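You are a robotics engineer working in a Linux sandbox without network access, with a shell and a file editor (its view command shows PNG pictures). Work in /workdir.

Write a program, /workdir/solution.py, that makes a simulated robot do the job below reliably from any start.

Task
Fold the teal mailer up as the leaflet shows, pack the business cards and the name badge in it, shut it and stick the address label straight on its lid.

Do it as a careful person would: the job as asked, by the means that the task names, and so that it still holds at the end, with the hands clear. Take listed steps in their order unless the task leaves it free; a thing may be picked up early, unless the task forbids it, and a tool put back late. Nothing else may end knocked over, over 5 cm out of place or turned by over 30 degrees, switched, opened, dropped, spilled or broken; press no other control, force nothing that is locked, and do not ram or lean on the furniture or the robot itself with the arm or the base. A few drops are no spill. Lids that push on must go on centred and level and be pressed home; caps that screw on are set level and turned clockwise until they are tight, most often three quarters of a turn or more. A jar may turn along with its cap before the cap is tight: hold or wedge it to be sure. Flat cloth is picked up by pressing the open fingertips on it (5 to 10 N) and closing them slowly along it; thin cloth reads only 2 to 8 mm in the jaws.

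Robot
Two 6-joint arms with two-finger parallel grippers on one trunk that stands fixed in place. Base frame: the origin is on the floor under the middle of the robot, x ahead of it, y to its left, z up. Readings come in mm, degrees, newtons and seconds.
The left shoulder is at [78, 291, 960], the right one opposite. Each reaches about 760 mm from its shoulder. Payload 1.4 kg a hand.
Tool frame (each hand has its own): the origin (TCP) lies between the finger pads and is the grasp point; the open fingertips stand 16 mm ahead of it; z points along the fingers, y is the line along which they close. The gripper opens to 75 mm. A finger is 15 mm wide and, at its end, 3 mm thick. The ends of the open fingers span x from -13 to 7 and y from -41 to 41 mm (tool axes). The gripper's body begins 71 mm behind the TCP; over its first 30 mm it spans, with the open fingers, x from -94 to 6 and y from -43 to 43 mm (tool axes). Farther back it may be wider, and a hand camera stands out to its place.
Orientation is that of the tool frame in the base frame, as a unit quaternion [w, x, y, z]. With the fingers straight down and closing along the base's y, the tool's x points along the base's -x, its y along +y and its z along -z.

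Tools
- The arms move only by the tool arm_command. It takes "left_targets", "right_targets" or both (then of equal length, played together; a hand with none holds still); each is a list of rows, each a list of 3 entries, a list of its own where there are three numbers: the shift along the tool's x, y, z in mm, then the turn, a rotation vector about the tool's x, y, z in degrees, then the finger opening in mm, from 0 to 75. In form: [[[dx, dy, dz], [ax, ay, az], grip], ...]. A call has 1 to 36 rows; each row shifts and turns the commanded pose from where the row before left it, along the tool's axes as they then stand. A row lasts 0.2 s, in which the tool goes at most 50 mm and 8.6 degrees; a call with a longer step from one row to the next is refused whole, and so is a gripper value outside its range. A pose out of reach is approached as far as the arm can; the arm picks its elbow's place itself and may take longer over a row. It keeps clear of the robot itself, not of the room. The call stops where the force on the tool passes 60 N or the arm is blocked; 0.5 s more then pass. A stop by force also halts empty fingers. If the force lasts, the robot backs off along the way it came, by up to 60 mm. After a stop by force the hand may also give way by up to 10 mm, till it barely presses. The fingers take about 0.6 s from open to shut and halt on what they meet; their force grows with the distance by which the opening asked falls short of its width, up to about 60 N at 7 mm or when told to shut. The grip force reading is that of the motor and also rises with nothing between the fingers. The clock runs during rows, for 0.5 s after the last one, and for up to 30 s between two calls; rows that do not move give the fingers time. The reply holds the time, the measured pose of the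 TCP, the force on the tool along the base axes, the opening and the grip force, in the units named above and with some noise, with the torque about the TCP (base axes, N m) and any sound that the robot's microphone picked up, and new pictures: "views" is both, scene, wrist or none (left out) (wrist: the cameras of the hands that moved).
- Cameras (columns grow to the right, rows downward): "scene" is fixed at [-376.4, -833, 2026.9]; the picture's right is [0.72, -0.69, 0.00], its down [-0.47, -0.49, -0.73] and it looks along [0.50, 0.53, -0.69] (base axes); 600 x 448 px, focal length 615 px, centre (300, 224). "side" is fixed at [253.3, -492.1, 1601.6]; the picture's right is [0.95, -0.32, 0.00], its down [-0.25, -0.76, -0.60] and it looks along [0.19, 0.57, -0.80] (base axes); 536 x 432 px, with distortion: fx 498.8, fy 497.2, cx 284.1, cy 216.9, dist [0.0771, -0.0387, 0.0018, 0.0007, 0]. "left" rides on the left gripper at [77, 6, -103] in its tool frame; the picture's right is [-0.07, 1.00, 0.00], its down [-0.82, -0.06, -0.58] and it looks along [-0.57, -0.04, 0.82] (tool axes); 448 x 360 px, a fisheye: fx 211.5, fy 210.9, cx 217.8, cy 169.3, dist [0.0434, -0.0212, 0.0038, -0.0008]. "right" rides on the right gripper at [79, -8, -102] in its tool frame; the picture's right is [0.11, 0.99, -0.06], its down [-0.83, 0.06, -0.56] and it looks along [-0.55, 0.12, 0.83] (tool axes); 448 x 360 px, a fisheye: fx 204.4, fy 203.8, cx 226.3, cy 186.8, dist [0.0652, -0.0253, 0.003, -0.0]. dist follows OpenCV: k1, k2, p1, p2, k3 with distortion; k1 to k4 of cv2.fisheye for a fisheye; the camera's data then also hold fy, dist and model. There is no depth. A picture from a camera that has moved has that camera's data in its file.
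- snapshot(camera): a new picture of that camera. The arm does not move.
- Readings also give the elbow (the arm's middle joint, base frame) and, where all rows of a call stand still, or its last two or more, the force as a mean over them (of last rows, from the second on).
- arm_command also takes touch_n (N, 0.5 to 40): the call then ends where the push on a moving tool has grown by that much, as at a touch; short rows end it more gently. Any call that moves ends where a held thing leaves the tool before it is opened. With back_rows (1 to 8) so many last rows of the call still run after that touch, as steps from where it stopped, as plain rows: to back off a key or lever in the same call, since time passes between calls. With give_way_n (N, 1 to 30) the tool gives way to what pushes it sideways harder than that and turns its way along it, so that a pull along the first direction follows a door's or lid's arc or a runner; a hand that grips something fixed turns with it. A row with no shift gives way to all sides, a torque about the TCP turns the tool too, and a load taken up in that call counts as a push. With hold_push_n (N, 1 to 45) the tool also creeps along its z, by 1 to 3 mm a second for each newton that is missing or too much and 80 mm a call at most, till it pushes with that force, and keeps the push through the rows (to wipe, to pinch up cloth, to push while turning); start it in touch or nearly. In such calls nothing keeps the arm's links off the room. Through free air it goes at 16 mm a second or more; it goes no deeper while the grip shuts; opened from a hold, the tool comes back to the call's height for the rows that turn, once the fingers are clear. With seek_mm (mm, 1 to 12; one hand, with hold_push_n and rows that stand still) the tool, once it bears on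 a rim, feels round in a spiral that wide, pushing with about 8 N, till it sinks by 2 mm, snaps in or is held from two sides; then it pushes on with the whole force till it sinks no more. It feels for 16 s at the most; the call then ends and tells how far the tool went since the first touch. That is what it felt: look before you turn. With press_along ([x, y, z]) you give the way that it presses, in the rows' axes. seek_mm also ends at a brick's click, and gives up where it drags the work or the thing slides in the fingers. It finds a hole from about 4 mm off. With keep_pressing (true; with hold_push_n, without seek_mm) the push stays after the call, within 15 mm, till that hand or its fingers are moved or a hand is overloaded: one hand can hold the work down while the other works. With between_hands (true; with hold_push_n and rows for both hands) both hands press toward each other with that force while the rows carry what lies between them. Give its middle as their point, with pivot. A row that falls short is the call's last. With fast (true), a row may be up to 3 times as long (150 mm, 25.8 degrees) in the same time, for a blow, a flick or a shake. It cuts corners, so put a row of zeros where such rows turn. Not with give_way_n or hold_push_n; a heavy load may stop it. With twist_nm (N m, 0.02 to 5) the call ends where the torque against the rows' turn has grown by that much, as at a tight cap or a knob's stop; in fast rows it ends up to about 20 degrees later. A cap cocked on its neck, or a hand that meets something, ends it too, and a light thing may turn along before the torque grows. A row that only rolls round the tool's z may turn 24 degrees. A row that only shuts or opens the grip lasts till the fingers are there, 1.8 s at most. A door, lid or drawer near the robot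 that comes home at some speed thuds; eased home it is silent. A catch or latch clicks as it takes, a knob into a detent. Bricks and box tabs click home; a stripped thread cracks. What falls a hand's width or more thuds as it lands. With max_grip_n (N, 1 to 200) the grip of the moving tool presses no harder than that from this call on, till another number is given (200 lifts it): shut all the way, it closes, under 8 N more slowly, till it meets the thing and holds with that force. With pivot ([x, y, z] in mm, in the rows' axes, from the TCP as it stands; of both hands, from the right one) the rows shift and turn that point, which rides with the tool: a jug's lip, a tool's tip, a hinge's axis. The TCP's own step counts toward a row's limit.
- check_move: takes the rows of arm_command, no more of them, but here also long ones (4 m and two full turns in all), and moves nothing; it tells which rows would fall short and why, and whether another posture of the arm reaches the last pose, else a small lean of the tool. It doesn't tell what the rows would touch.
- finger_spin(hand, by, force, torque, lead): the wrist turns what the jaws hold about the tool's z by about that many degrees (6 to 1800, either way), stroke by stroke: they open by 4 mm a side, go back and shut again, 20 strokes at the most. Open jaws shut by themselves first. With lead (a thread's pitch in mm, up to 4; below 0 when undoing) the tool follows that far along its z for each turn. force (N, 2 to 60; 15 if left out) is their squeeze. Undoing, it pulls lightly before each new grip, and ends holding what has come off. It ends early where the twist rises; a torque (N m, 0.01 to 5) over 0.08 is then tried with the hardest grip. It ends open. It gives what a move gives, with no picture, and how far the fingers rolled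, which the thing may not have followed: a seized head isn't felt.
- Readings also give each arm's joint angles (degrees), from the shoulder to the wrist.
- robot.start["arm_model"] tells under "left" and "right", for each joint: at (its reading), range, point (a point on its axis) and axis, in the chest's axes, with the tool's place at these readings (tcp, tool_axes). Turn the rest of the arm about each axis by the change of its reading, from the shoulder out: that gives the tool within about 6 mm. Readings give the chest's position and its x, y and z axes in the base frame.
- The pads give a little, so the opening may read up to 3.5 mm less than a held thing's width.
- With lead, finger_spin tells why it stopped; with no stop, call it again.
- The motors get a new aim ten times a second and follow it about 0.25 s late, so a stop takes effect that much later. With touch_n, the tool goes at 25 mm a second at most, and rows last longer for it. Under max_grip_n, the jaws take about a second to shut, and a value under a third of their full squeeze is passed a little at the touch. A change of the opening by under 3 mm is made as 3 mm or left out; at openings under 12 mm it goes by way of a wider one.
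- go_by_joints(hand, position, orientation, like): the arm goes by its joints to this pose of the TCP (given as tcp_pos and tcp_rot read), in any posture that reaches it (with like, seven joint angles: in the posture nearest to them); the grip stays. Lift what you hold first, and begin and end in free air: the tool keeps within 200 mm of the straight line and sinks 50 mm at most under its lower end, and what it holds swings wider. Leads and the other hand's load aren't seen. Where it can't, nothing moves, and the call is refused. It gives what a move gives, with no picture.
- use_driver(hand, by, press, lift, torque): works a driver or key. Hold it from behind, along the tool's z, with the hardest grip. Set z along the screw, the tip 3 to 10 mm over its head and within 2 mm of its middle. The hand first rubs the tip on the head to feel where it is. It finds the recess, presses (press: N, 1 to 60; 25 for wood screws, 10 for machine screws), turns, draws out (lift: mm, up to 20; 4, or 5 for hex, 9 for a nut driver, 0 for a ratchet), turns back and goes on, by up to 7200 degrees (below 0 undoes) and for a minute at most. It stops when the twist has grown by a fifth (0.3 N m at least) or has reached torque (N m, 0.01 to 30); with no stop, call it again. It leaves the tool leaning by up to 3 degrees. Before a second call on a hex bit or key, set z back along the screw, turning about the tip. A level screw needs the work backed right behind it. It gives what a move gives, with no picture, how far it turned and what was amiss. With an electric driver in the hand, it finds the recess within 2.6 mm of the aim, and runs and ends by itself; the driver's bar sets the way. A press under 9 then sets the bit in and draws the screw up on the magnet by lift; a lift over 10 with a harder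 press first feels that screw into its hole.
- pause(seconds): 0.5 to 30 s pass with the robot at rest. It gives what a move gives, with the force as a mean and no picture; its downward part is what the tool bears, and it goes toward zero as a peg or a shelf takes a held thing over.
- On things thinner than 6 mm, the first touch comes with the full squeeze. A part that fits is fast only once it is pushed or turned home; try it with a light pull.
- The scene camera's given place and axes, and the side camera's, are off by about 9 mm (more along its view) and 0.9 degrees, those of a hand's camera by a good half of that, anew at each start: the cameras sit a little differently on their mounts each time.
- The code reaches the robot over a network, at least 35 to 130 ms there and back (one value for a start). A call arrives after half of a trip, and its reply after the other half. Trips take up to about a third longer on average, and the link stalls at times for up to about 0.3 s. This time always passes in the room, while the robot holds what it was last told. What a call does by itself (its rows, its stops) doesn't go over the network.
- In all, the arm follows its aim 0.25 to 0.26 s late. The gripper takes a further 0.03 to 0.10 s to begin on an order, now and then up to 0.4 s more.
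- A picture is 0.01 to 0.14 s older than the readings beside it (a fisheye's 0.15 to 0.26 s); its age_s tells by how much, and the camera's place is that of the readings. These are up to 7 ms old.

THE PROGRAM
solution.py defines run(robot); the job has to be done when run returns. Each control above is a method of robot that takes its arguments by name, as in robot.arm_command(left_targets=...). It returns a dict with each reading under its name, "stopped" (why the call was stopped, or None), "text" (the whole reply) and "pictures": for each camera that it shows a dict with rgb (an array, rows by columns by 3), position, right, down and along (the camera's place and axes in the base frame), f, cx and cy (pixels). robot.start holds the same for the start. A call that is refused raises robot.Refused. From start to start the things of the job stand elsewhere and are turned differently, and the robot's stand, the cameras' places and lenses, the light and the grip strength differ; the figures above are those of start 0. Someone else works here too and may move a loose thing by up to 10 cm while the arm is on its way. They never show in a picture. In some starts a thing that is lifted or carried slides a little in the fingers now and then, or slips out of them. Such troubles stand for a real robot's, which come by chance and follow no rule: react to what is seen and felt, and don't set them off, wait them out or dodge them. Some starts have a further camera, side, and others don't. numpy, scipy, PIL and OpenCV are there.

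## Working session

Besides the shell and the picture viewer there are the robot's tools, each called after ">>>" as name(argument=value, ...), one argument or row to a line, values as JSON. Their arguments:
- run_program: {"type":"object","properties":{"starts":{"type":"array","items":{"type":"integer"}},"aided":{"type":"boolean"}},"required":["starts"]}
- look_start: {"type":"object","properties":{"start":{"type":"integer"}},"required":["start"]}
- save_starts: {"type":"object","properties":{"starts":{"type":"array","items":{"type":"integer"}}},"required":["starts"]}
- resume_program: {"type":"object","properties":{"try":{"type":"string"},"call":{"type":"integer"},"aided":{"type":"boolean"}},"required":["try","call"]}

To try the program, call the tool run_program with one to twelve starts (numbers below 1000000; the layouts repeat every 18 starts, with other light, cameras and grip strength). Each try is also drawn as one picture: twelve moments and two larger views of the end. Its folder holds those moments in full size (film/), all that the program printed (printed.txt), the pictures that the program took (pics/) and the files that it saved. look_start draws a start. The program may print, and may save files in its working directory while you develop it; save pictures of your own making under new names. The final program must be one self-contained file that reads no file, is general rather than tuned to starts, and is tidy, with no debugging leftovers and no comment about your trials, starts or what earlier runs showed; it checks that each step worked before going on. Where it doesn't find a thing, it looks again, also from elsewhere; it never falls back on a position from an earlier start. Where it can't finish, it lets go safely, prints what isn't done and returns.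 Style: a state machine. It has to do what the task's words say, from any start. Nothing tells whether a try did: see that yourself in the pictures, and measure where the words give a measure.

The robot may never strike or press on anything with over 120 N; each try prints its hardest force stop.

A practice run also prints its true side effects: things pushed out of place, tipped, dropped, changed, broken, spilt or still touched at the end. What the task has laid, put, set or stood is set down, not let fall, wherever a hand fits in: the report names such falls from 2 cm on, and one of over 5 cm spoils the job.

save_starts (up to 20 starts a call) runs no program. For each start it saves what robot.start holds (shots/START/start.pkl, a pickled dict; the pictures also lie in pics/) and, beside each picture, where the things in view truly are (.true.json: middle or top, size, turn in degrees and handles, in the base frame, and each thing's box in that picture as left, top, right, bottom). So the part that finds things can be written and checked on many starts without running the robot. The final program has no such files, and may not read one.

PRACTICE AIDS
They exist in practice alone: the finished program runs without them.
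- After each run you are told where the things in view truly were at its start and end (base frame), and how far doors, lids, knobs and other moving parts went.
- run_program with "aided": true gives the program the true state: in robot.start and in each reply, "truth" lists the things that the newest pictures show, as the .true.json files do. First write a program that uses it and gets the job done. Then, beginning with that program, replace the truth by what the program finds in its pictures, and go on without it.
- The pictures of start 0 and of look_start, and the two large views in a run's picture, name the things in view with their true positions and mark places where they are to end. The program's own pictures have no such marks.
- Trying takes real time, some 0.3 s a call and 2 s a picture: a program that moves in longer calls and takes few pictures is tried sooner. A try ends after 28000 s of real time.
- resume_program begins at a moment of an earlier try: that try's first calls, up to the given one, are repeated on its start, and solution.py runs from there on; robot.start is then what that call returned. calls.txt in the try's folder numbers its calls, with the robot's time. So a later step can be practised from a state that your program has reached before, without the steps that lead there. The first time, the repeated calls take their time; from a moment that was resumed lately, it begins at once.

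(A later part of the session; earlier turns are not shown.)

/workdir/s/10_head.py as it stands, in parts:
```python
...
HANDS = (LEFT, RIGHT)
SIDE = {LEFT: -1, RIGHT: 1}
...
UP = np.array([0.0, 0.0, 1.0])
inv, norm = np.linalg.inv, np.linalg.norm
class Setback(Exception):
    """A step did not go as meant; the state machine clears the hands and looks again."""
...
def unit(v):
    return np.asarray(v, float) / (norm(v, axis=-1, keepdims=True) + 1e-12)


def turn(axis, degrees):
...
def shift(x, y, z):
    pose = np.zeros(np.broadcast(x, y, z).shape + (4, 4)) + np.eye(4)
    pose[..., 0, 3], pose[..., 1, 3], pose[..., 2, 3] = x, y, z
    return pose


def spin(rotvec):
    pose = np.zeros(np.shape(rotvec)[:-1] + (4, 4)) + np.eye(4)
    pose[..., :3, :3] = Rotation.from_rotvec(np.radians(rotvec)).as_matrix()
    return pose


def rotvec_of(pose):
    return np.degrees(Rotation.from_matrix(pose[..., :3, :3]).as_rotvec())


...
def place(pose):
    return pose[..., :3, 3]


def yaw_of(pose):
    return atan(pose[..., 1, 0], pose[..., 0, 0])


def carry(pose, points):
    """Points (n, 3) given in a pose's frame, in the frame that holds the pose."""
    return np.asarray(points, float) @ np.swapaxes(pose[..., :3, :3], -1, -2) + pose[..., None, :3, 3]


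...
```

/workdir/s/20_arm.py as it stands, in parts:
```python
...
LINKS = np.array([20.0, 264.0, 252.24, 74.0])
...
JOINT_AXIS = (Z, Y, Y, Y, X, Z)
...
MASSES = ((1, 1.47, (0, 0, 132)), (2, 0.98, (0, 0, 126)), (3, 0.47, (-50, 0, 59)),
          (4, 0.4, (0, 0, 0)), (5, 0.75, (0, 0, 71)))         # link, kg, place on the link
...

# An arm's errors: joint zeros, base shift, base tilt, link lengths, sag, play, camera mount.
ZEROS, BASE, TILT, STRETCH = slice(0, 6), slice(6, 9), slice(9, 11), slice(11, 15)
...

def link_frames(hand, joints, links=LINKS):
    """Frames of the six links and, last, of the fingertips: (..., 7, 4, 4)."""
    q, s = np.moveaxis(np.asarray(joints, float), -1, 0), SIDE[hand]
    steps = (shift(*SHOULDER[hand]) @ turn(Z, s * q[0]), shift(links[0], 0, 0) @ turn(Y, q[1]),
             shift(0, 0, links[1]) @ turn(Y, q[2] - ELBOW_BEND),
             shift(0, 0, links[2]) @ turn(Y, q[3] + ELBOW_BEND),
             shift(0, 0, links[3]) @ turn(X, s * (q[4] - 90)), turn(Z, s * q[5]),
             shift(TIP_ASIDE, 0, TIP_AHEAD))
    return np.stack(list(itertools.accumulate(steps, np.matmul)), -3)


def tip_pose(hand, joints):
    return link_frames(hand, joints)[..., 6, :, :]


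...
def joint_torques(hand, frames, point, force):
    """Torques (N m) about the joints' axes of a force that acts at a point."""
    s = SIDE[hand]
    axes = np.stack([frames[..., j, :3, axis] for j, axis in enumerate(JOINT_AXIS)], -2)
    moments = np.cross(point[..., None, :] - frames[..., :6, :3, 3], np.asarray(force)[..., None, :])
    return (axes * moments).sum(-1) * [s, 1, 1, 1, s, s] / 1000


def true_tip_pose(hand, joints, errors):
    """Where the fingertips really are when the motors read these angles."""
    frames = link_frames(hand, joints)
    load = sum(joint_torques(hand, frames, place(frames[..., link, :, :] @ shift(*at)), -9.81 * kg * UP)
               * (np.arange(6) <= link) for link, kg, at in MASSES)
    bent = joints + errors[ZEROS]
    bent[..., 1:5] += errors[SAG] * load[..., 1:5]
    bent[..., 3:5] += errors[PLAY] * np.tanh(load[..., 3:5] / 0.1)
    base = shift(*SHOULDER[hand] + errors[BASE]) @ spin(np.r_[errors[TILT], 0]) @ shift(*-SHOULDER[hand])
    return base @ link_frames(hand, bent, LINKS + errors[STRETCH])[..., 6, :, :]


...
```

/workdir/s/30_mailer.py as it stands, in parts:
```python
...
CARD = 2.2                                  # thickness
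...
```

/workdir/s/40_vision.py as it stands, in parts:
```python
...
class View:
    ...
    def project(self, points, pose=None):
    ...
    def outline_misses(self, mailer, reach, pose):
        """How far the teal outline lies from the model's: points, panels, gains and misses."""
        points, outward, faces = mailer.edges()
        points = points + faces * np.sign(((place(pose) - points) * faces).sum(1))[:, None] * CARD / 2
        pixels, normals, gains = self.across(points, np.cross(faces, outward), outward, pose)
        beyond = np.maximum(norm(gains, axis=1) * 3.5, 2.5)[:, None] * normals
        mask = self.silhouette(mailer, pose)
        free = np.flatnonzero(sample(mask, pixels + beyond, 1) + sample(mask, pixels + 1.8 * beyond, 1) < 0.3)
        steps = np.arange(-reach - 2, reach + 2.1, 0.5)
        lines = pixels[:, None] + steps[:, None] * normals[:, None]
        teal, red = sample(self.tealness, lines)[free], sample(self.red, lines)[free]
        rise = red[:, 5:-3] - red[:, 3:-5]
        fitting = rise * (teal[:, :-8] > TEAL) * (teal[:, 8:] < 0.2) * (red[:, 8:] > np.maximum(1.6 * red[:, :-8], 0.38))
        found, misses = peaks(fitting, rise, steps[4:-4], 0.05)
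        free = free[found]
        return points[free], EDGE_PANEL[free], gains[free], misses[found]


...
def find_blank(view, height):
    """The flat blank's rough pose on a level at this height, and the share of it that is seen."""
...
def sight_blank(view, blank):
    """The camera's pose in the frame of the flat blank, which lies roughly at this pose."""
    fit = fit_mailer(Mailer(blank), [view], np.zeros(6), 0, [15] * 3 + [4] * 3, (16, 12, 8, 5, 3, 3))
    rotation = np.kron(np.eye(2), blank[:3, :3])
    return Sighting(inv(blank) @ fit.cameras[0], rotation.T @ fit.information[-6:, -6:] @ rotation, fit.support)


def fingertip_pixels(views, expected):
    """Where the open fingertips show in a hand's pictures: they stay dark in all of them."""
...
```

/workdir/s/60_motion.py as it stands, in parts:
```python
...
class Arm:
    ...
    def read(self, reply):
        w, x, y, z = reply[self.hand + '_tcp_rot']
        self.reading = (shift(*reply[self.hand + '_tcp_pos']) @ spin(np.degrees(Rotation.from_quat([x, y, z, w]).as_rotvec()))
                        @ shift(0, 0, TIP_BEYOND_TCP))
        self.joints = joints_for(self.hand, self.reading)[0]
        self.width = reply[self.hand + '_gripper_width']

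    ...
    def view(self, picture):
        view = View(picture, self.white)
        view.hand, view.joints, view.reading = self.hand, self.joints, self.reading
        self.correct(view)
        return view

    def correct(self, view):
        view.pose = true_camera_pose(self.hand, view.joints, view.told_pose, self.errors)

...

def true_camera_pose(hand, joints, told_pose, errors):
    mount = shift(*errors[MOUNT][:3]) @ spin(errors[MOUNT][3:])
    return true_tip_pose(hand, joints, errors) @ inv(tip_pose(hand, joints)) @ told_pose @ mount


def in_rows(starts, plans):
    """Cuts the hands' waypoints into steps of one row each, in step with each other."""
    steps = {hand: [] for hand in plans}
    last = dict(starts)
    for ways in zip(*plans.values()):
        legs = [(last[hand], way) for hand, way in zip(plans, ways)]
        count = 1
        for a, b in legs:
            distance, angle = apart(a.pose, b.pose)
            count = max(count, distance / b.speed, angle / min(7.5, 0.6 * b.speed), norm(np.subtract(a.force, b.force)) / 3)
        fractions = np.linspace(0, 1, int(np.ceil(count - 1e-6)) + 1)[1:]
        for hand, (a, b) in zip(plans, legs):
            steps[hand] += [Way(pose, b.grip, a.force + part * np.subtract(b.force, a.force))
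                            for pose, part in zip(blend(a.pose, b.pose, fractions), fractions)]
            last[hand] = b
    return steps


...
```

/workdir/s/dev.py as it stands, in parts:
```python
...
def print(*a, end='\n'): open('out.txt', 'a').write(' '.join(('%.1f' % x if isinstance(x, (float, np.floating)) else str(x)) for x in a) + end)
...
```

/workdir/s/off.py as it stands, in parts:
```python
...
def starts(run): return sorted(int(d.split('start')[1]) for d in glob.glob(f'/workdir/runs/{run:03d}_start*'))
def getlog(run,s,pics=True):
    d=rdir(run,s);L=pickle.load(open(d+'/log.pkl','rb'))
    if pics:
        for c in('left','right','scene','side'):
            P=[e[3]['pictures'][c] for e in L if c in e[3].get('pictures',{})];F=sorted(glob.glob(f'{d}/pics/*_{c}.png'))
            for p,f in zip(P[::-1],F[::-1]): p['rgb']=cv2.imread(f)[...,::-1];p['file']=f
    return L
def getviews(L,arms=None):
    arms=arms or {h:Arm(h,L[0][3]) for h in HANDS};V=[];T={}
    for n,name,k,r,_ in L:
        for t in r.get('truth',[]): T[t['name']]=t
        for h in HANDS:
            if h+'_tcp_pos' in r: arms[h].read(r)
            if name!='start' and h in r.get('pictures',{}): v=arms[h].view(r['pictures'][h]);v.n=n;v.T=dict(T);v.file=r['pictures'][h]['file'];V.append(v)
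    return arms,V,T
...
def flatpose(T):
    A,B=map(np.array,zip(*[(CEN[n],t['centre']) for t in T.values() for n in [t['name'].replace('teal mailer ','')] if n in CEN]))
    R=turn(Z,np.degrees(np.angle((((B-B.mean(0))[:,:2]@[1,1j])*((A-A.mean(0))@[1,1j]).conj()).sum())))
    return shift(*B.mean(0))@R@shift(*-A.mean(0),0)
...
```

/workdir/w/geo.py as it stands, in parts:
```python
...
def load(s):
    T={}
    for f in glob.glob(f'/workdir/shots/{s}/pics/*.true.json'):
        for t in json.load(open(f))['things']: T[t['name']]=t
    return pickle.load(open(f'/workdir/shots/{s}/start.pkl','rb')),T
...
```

```bash
cd /workdir/s && cat > a.py <<'E'
from off import *
D=pickle.load(open('/tmp/D.pkl','rb'))
def design(o):
    h,q,dq=o['h'],o['q'],o['dq'];F=link_frames(h,q);s=SIDE[h];A=np.array([F[j,:3,a] for j,a in enumerate(JOINT_AXIS)])*np.array([s,1,1,1,s,s])[:,None];P=place(F);pc=place(o['told']);R=o['told'][:3,:3]
    tau=sum(joint_torques(h,F,place(F[l]@shift(*at)),-9.81*kg*UP)*(np.arange(6)<=l) for l,kg,at in MASSES+((5,.1,(130,0,46)),))
    rot=lambda a,c:np.r_[np.radians(np.cross(a,pc-c)),a];tr=lambda a:np.r_[a,0,0,0];J=[rot(A[j],P[j]) for j in range(6)];C={};u=np.radians(q-[30,35,100,0,90,0])
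    C['off']=J,2;C['camt']=[tr(R[:,k]) for k in range(3)],4;C['camr']=[rot(R[:,k],pc) for k in range(3)],.5
    C['base']=[tr(e) for e in np.eye(3)],5;C['tilt']=[rot(e,P[0]) for e in np.eye(3)[:2]],1
    C['flex']=[J[j]*tau[j]*(1,1,1,3,3,3)[j] for j in range(1,5)],.15
    C['back']=[J[j]*np.tanh(tau[j]/.1) for j in range(3,5)],.2
    C['back6']=[J[5]*np.tanh(tau[5]/.02)],.2
    C['dir']=[J[j]*np.sign(dq[j]) for j in range(6)],.2
    C['dirw']=[J[j]*np.sign(dq[j])*(1-abs(np.tanh(tau[j]/.15))) for j in (0,3,4,5)],.2
    C['gain']=[J[j]*u[j] for j in range(6)],1
    C['sin']=[J[j]*f(u[j]) for j in range(6) for f in(np.sin,np.cos)],.7
    C['sin2']=[J[j]*f(2*u[j]) for j in range(6) for f in(np.sin,np.cos)],.3
    C['len']=[tr(unit(P[j+1]-P[j])) for j in range(4)],3
    C['twist']=[rot(F[j,:3,a],P[j]) for j in range(1,6) for a in range(3) if a!=JOINT_AXIS[j]],.3
    return C,J
data={}
for s,(B,out,tips) in D.items():
    for o in out:
        c=B@o['cam'];b=np.r_[place(c)-place(o['told']),rotvec_of(c@inv(o['told']))]
        if o['sup']<150 or norm(b[:3])>40: continue
        K=np.kron(np.eye(2),B[:3,:3]);C,J=design(o);cov=inv(K@o['H']@K.T);data.setdefault((s,o['h']),[]).append((C,b,cov,place(o['read'])-place(o['told']),np.array(J).T))
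b0=['off','camt','camr','base','flex']
for terms in([],['back'],['back','dir'],['back','dirw'],['back','dirw','back6'],['back','dirw','tilt','len'],['back','dirw','gain'],['back','dirw','sin'],['back','dirw','sin','sin2'],['back','dirw','twist','tilt'],['back','dir','sin','tilt','len']):
    E=[];Xs=[];Q=[]
    for key,rows in data.items():
        tt=b0+terms;sg=np.concatenate([[rows[0][0][t][1]]*len(rows[0][0][t][0]) for t in tt]);A=np.array([np.array([v for t in tt for v in r[0][t][0]]).T for r in rows]);b=np.array([r[1] for r in rows])
        W=np.array([inv(r[2]+np.diag([.3]*3+[.05]*3)**2+r[4]@r[4].T*.07**2) for r in rows]);Hs=A.transpose(0,2,1)@W@A;g=np.einsum('nij,nik,nk->nj',A,W,b);H=Hs.sum(0)+np.diag(sg**-2.)
        Xs.append(np.linalg.solve(H,g.sum(0)))
        for i,r in enumerate(rows): e=b[i]-A[i]@np.linalg.solve(H-Hs[i],g.sum(0)-g[i]);E.append(np.r_[e[:3]+np.cross(np.radians(e[3:]),r[3]),e[3:]]);Q.append(np.linalg.solve(r[4],e))
    print(terms,np.median(np.abs(E),0)*1.48,'p95',np.percentile(norm(np.array(E)[:,:3],axis=1),95).round(1),'joint',np.median(np.abs(Q),0)*1.48)
    if terms in(['back','dirw','back6'],['back','dir','sin','tilt','len']):
        i=0
        for t in tt: n=len(rows[0][0][t][0]);print('    ',t,np.mean(Xs,0)[i:i+n],np.std(Xs,0)[i:i+n]);i+=n
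E
python3 a.py
```

```text
[] [1.87 2.27 2.35 0.35 0.38 0.31] p95 7.4 joint [0.51 0.68 1.07 1.02 0.55 0.58]
['back'] [1.92 2.27 2.38 0.34 0.37 0.3 ] p95 7.5 joint [0.51 0.68 1.07 1.03 0.55 0.57]
['back', 'dir'] [1.77 2.1  2.24 0.34 0.36 0.28] p95 7.2 joint [0.47 0.66 1.03 1.03 0.57 0.58]
['back', 'dirw'] [1.75 2.09 2.36 0.35 0.36 0.28] p95 7.3 joint [0.48 0.66 1.08 1.02 0.55 0.58]
['back', 'dirw', 'back6'] [1.77 2.1  2.37 0.34 0.37 0.29] p95 7.3 joint [0.48 0.66 1.09 1.02 0.55 0.6 ]
     off [-0.22 -0.73  0.06  0.4  -0.22 -0.32] [0.42 0.59 0.59 1.55 1.45 2.93]
     camt [ 0.99  0.45 -1.23] [2.58 2.82 5.03]
     camr [-0.08  0.09 -0.03] [0.32 0.22 0.2 ]
     base [ 2.49  0.68 -0.72] [5.73 2.84 2.02]
     flex [ 0.06  0.03  0.1  -0.1 ] [0.02 0.04 0.03 0.14]
     back [0.13 0.1 ] [0.1  0.07]
     dirw [-0.15 -0.12 -0.02 -0.03] [0.03 0.11 0.09 0.04]
     back6 [-0.01] [0.04]
['back', 'dirw', 'tilt', 'len'] [1.57 1.62 1.52 0.26 0.24 0.19] p95 6.4 joint [0.37 0.6  0.81 0.88 0.41 0.38]
['back', 'dirw', 'gain'] [1.82 1.95 2.3  0.36 0.37 0.28] p95 7.1 joint [0.48 0.64 1.04 1.04 0.54 0.58]
['back', 'dirw', 'sin'] [1.83 2.02 2.37 0.36 0.36 0.29] p95 7.2 joint [0.47 0.65 1.   1.02 0.55 0.58]
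['back', 'dirw', 'sin', 'sin2'] [1.81 1.91 2.42 0.38 0.35 0.3 ] p95 7.1 joint [0.47 0.65 1.01 1.   0.54 0.58]
['back', 'dirw', 'twist', 'tilt'] [1.62 1.75 1.6  0.27 0.24 0.18] p95 6.6 joint [0.4  0.63 0.89 0.94 0.42 0.41]
['back', 'dir', 'sin', 'tilt', 'len'] [1.58 1.6  1.52 0.25 0.27 0.18] p95 6.4 joint [0.37 0.61 0.77 0.85 0.41 0.36]
     off [-0.1   0.04 -0.56  0.61 -0.54  0.  ] [0.45 0.68 0.68 1.34 1.35 2.92]
     camt [ 0.92  1.33 -1.98] [2.74 2.61 5.  ]
     camr [-0.04  0.08 -0.03] [0.3  0.24 0.2 ]
     base [ 5.01  1.03 -1.52] [6.33 3.6  2.09]
     flex [0.09 0.04 0.08 0.03] [0.03 0.07 0.08 0.06]
     back [0.15 0.09] [0.1  0.06]
     dir [-0.15 -0.05 -0.04 -0.02 -0.04 -0.02] [0.03 0.04 0.04 0.04 0.03 0.02]
     sin [ 0.04 -0.02 -0.23 -0.15  0.36  0.01  0.05 -0.19 -0.15 -0.01 -0.03  0.02] [0.1  0.4  0.21 0.36 0.35 0.21 0.29 0.28 0.18 0.19 0.03 0.05]
     tilt [-0.03 -0.94] [0.27 0.35]
     len [-1.29 -2.93 -2.4  -0.78] [1.12 1.67 1.1  1.14]
```

```bash
cd /workdir/s && python3 - <<'E'
s=open('a.py').read()
s=s.replace("    return C,J","""    M=lambda j:sum(np.cross(place(F[l]@shift(*at))-P[j],-9.81e-3*kg*UP) for l,kg,at in MASSES if l>=j)
    C['bflex']=[rot(np.eye(3)[k],P[0])*M(0)[k] for k in(0,1)],.2
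    C['lat']=[rot(F[0,:3,0],P[j])*(M(j)@F[0,:3,0]) for j in(1,3)],1
    C['aside']=[tr(A[1]),tr(F[4,:3,0]),tr(F[4,:3,1]),tr(F[3,:3,0])],2
    C['scale']=[tr(pc-o['Bp'])/100],1
    C['zs']=[tr((pc-o['Bp'])*UP)/100],1
    C['aff']=[np.eye(6)[i]*(pc-[400,0,1000])[j]/100*(1 if i<3 else .2) for i in range(6) for j in range(3)],1
    C['ax']=[rot(F[j,:3,a],P[j])-rot(F[j-1,:3,a],P[j]) for j in range(1,6) for a in range(3) if a!=JOINT_AXIS[j]],.5
    return C,J""").replace("K=np.kron","o['Bp']=place(B);K=np.kron")
a=s.index("for terms in(");b=s.index(":\n",a)
s=s[:a]+"b0+=['back','dirw','tilt']\nfor terms in([],['len'],['len','bflex'],['len','lat'],['len','aside'],['len','scale','zs'],['len','twist'],['aff'],['len','bflex','lat','aside','scale','zs','twist'])"+s[b:]
s=s.replace("if terms in(['back','dirw','back6'],['back','dir','sin','tilt','len']):","if len(terms)>5 or terms==['aff']:")
s=s.replace("        Xs.append(","""        H0,g0=Hs,g
        for it in range(4): e=b-A@np.linalg.solve(H,g.sum(0));c=np.einsum('ni,nij,nj->n',e,W,e);w=1/(1+c/20);Hs=H0*w[:,None,None];g=g0*w[:,None];H=Hs.sum(0)+np.diag(sg**-2.)
        if terms==['len']: print(key,len(rows),np.percentile(c,[50,90]).round(0),end=' ')
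        Xs.append(""").replace(",'joint',np.median(np.abs(Q),0)*1.48","").replace("print('    ',t,np.mean(Xs,0)[i:i+n],np.std(Xs,0)[i:i+n]);i+=n","t[:3] in('cam','dir','bac') or print('    ',t,np.mean(Xs,0)[i:i+n],np.std(Xs,0)[i:i+n]);i+=n")
s+="print(np.median([np.sqrt(np.diag(r[2])) for rows in data.values() for r in rows],0))\n"
open('a.py','w').write(s)
E
python3 a.py
```

```text
[] [1.51 1.73 1.52 0.26 0.25 0.19] p95 6.4
(0, 'left') 34 [ 7. 18.] (0, 'right') 34 [ 5. 15.] (2, 'left') 29 [ 5. 16.] (2, 'right') 34 [ 7. 28.] (3, 'left') 33 [ 5. 17.] (3, 'right') 34 [ 5. 14.] (4, 'left') 35 [ 4. 11.] (4, 'right') 32 [ 4. 11.] (8, 'left') 35 [ 9. 22.] (8, 'right') 27 [ 5. 26.] (9, 'left') 33 [ 7. 19.] (9, 'right') 34 [ 7. 18.] (13, 'left') 34 [ 6. 22.] (13, 'right') 34 [ 4. 12.] (15, 'left') 28 [ 3. 13.] (15, 'right') 35 [ 8. 16.] (17, 'left') 31 [ 5. 24.] (17, 'right') 35 [ 6. 13.] ['len'] [1.51 1.55 1.45 0.25 0.25 0.18] p95 6.0
['len', 'bflex'] [1.49 1.55 1.45 0.25 0.25 0.19] p95 5.9
['len', 'lat'] [1.5  1.56 1.47 0.25 0.24 0.19] p95 6.0
['len', 'aside'] [1.45 1.54 1.42 0.25 0.24 0.19] p95 5.8
['len', 'scale', 'zs'] [1.55 1.5  1.38 0.25 0.25 0.18] p95 6.0
['len', 'twist'] [1.51 1.46 1.43 0.26 0.25 0.19] p95 5.9
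['aff'] [1.28 1.41 1.29 0.23 0.23 0.18] p95 5.9
     off [-0.12  0.32  0.07  0.23 -0.51 -0.03] [0.42 0.4  0.39 1.43 1.37 2.91]
     base [ 1.61  0.77 -2.26] [5.77 3.25 1.94]
     flex [0.02 0.01 0.1  0.11] [0.01 0.03 0.02 0.04]
     tilt [-0.06 -0.86] [0.27 0.36]
     aff [-0.83  0.01 -0.35  0.15 -1.05  0.04 -0.05  0.13 -0.31 -0.11 -0.04 -0.02  0.14 -0.04 -0.02  0.01  0.07 -0.01] [0.34 0.39 0.58 0.29 0.29 0.4  0.42 0.47 0.43 0.21 0.18 0.18 0.25 0.18 0.28 0.15 0.14 0.22]
['len', 'bflex', 'lat', 'aside', 'scale', 'zs', 'twist'] [1.51 1.48 1.43 0.24 0.25 0.18] p95 5.7
     off [-0.09  0.36 -0.01  0.35 -0.49 -0.  ] [0.43 0.52 0.47 1.44 1.34 2.85]
     base [ 2.33  0.47 -1.08] [5.26 2.39 1.3 ]
     flex [0.01 0.01 0.1  0.1 ] [0.02 0.04 0.03 0.06]
     tilt [-0.02 -0.88] [0.23 0.37]
     len [-0.68 -0.27 -0.38 -0.22] [1.18 0.74 1.21 1.07]
     bflex [0.02 0.02] [0.02 0.02]
     lat [-0.17  0.24] [0.45 0.43]
     aside [-0.02  0.2   0.27  0.2 ] [0.67 0.43 0.72 0.43]
     scale [-0.68] [0.36]
     zs [0.48] [0.28]
     twist [-0.02 -0.03  0.01 -0.01  0.01 -0.01 -0.07 -0.01 -0.02  0.02] [0.08 0.06 0.1  0.05 0.04 0.11 0.07 0.06 0.07 0.09]
[1.04 1.09 1.11 0.16 0.16 0.12]
```

```bash
cd /workdir/s && python3 - <<'E'
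s=open('20_arm.py').read()
a=s.index("# An arm's errors");b=s.index("def link_frames")
s=s[:a]+'''# An arm's errors: joint zeros, base shift, base tilt, sag, play, and its camera's mount.
ZEROS, BASE, TILT, SAG, PLAY, MOUNT = (slice(a, b) for a, b in itertools.pairwise((0, 6, 9, 11, 15, 17, 23)))
ERROR_MEAN = np.r_[np.zeros(9), 0, -0.9, 0.02, 0.02, 0.3, 0.3, 0.13, 0.1, np.zeros(6)]
ERROR_SPREAD = np.r_[0.5, 0.5, 0.5, 1.5, 1.5, 3, 5, 3, 2.5, 0.35, 0.45, 0.02, 0.03, 0.08, 0.12, 0.1, 0.07,
                     3, 3, 5.5, 0.35, 0.35, 0.35]


'''+s[b:]
s=s.replace("def link_frames(hand, joints, links=LINKS)","def link_frames(hand, joints)").replace("links[","LINKS[").replace("link_frames(hand, bent, LINKS + errors[STRETCH])[..., 6, :, :]","tip_pose(hand, bent)")
open('20_arm.py','w').write(s)
s=open('40_vision.py').read()
s=s.replace("[:, None] * CARD / 2\n","[:, None] * CARD / 2 * FACE\n").replace("gains[free], misses[found]","gains[free], misses[found] - BLUR")
open('40_vision.py','w').write(s)
s=open('60_motion.py').read()
a=s.index("def true_camera_pose");b=s.index("def in_rows")
open('60_motion.py','w').write(s[:a]+s[b:])
open('45_calib.py','w').write('''# --------------------------------------------------------------------------------- calibration

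OPEN_FINGERTIPS = np.array([(3.5, -38.6, 0), (3.5, 38.6, 0)])


def mount_error(errors):
    return shift(*errors[MOUNT][:3]) @ spin(errors[MOUNT][3:])


def true_camera_pose(hand, joints, told_pose, errors):
    return true_tip_pose(hand, joints, errors) @ inv(tip_pose(hand, joints)) @ told_pose @ mount_error(errors)


class ArmSurvey:
    """One arm's pictures of the flat blank and of its own fingertips."""

    def __init__(self, views, sightings):
        self.hand, self.view = views[0].hand, views[0]
        self.tool = np.mean([inv(view.told_pose) @ view.reading for view in views], 0)
        self.tips = fingertip_pixels(views, self.view.project(carry(self.tool, OPEN_FINGERTIPS), np.eye(4)))
        good = [(view, sighting) for view, sighting in zip(views, sightings) if sighting.support > 120]
        if len(good) < 12:
            raise Setback('the blank was seen in too few pictures')
        self.joints = np.array([view.joints for view, _ in good])
        self.told = np.array([view.told_pose for view, _ in good])
        self.cameras = np.array([sighting.camera for _, sighting in good])
        jitter = np.diag([0.9, 0.9, 0.7, 0.13, 0.13, 0.13]) ** 2
        self.weights = inv(np.linalg.cholesky(inv([sighting.information for _, sighting in good]) + jitter))

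    def misses(self, errors, blank):
        """For each picture, in standard deviations: the camera's pose as seen less as reckoned."""
        reckoned = inv(blank) @ true_camera_pose(self.hand, self.joints, self.told, errors)
        gaps = np.c_[place(self.cameras) - place(reckoned), rotvec_of(self.cameras @ inv(reckoned))]
        return np.einsum('nij,nj->ni', self.weights, gaps)

    def residuals(self, errors, blank):
        misses = self.misses(errors, blank)
        squares = (misses ** 2).sum(1, keepdims=True) / 20 + 1e-9
        tips = self.view.project(carry(self.tool, OPEN_FINGERTIPS), mount_error(errors))
        return np.r_[(misses * np.sqrt(np.log1p(squares) / squares)).ravel(), (tips - self.tips).ravel() / 0.4,
                     (errors - ERROR_MEAN) / ERROR_SPREAD]


def calibrate(surveys, blank):
    """Both arms' errors and the blank's pose that explain the surveys best."""
    def unpack(values):
        return values[4:].reshape(2, -1), shift(*values[:3]) @ turn(Z, values[3])

    def residuals(values):
        errors, pose = unpack(values)
        return np.concatenate([survey.residuals(own, pose) for survey, own in zip(surveys, errors)])

    start = np.r_[place(blank), yaw_of(blank), ERROR_MEAN, ERROR_MEAN]
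    scale = np.r_[5, 5, 5, 1, ERROR_SPREAD, ERROR_SPREAD]
    return unpack(optimize.least_squares(residuals, start, x_scale=scale, max_nfev=40, ftol=1e-4).x)


''')
E
cat > a.py <<'E'
import off;from off import *
import sys
off.FACE,off.BLUR=map(float,sys.argv[1:3]);O=[];SC=[]
for s in starts(44):
    L=getlog(44,s);arms,V,T=getviews(L);B=flatpose(T);t0=time.time();VV={h:[v for v in V if v.hand==h] for h in HANDS}
    f=f'/tmp/cal{s}.pkl'
    if os.path.exists(f): er,blank=pickle.load(open(f,'rb'))
    else:
        found={v:find_blank(v,755) for v in V};blank=max(found.values(),key=lambda f:f[0])[1]
        er,blank=calibrate([ArmSurvey(VV[h],[sight_blank(v,found[v][1]) for v in VV[h]]) for h in HANDS],blank)
    for h,e in zip(HANDS,er):
        arms[h].errors=e
        for v in VV[h]: arms[h].correct(v)
    S=[ArmSurvey(VV[h],[sight_blank(v,blank) for v in VV[h]]) for h in HANDS];er,blank=calibrate(S,blank);pickle.dump((er,blank),open(f,'wb'))
    for u,e in zip(S,er):
        m=(u.misses(e,blank)**2).sum(1);r=u.residuals(e,blank)
        # tips as the pictures alone (no fingertip term) would place them
        e2=optimize.least_squares(lambda x:np.delete(u.residuals(x,blank),np.arange(-29,-23)),e,x_scale=ERROR_SPREAD).x
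        tip=optimize.least_squares(lambda t:(u.view.project(carry(u.tool,[(t[0],t[2]-t[1],0),(t[0],t[2]+t[1],0)]),mount_error(e2))-u.tips).ravel(),[3,38,0]).x
        rk=place(inv(blank)@true_camera_pose(u.hand,u.joints,u.told,e));d=place(u.cameras)-rk;k=m<30
        O.append(np.r_[len(m),np.median(m),(m>40).sum(),tip,[np.polyfit(rk[k,i],d[k,i],1)[0]*100 for i in range(3)],place(blank)-place(B),e[MOUNT][:3]])
print(sys.argv[1:],'n chi out tip3 scale3 blank3 mount3\n',np.mean(O,0),'\n',np.std(O,0),time.time()-t0)
E
python3 a.py 1 0; python3 a.py 0 0 & python3 a.py 0 .25; wait
```

```text
['1', '0'] n chi out tip3 scale3 blank3 mount3
 [34.56  6.55  0.44  5.19 39.27  0.23 -0.78 -0.16  0.68 -3.02 -1.9   1.99  0.78  0.97 -0.74] 
 [0.5  1.22 1.01 0.29 0.19 0.4  0.59 0.28 0.72 4.71 3.19 0.56 2.67 2.7  5.19] 12.470496892929077
['0', '.25'] n chi out tip3 scale3 blank3 mount3
 [34.61  5.71  0.28  5.2  39.46  0.21 -0.46  0.12  0.92 -2.41 -1.81  3.38  0.8   0.91 -1.35] 
 [0.49 1.04 0.93 0.25 0.18 0.36 0.56 0.28 0.56 4.69 3.03 0.36 2.65 2.7  5.2 ] 3.335050344467163
['0', '0'] n chi out tip3 scale3 blank3 mount3
 [34.56  6.47  0.44  5.18 39.28  0.22 -0.78 -0.14  0.71 -3.01 -1.91  3.08  0.78  0.97 -0.76] 
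 [0.5  1.22 1.01 0.29 0.19 0.4  0.6  0.29 0.67 4.7  3.18 0.55 2.67 2.71 5.19] 3.5048084259033203
```

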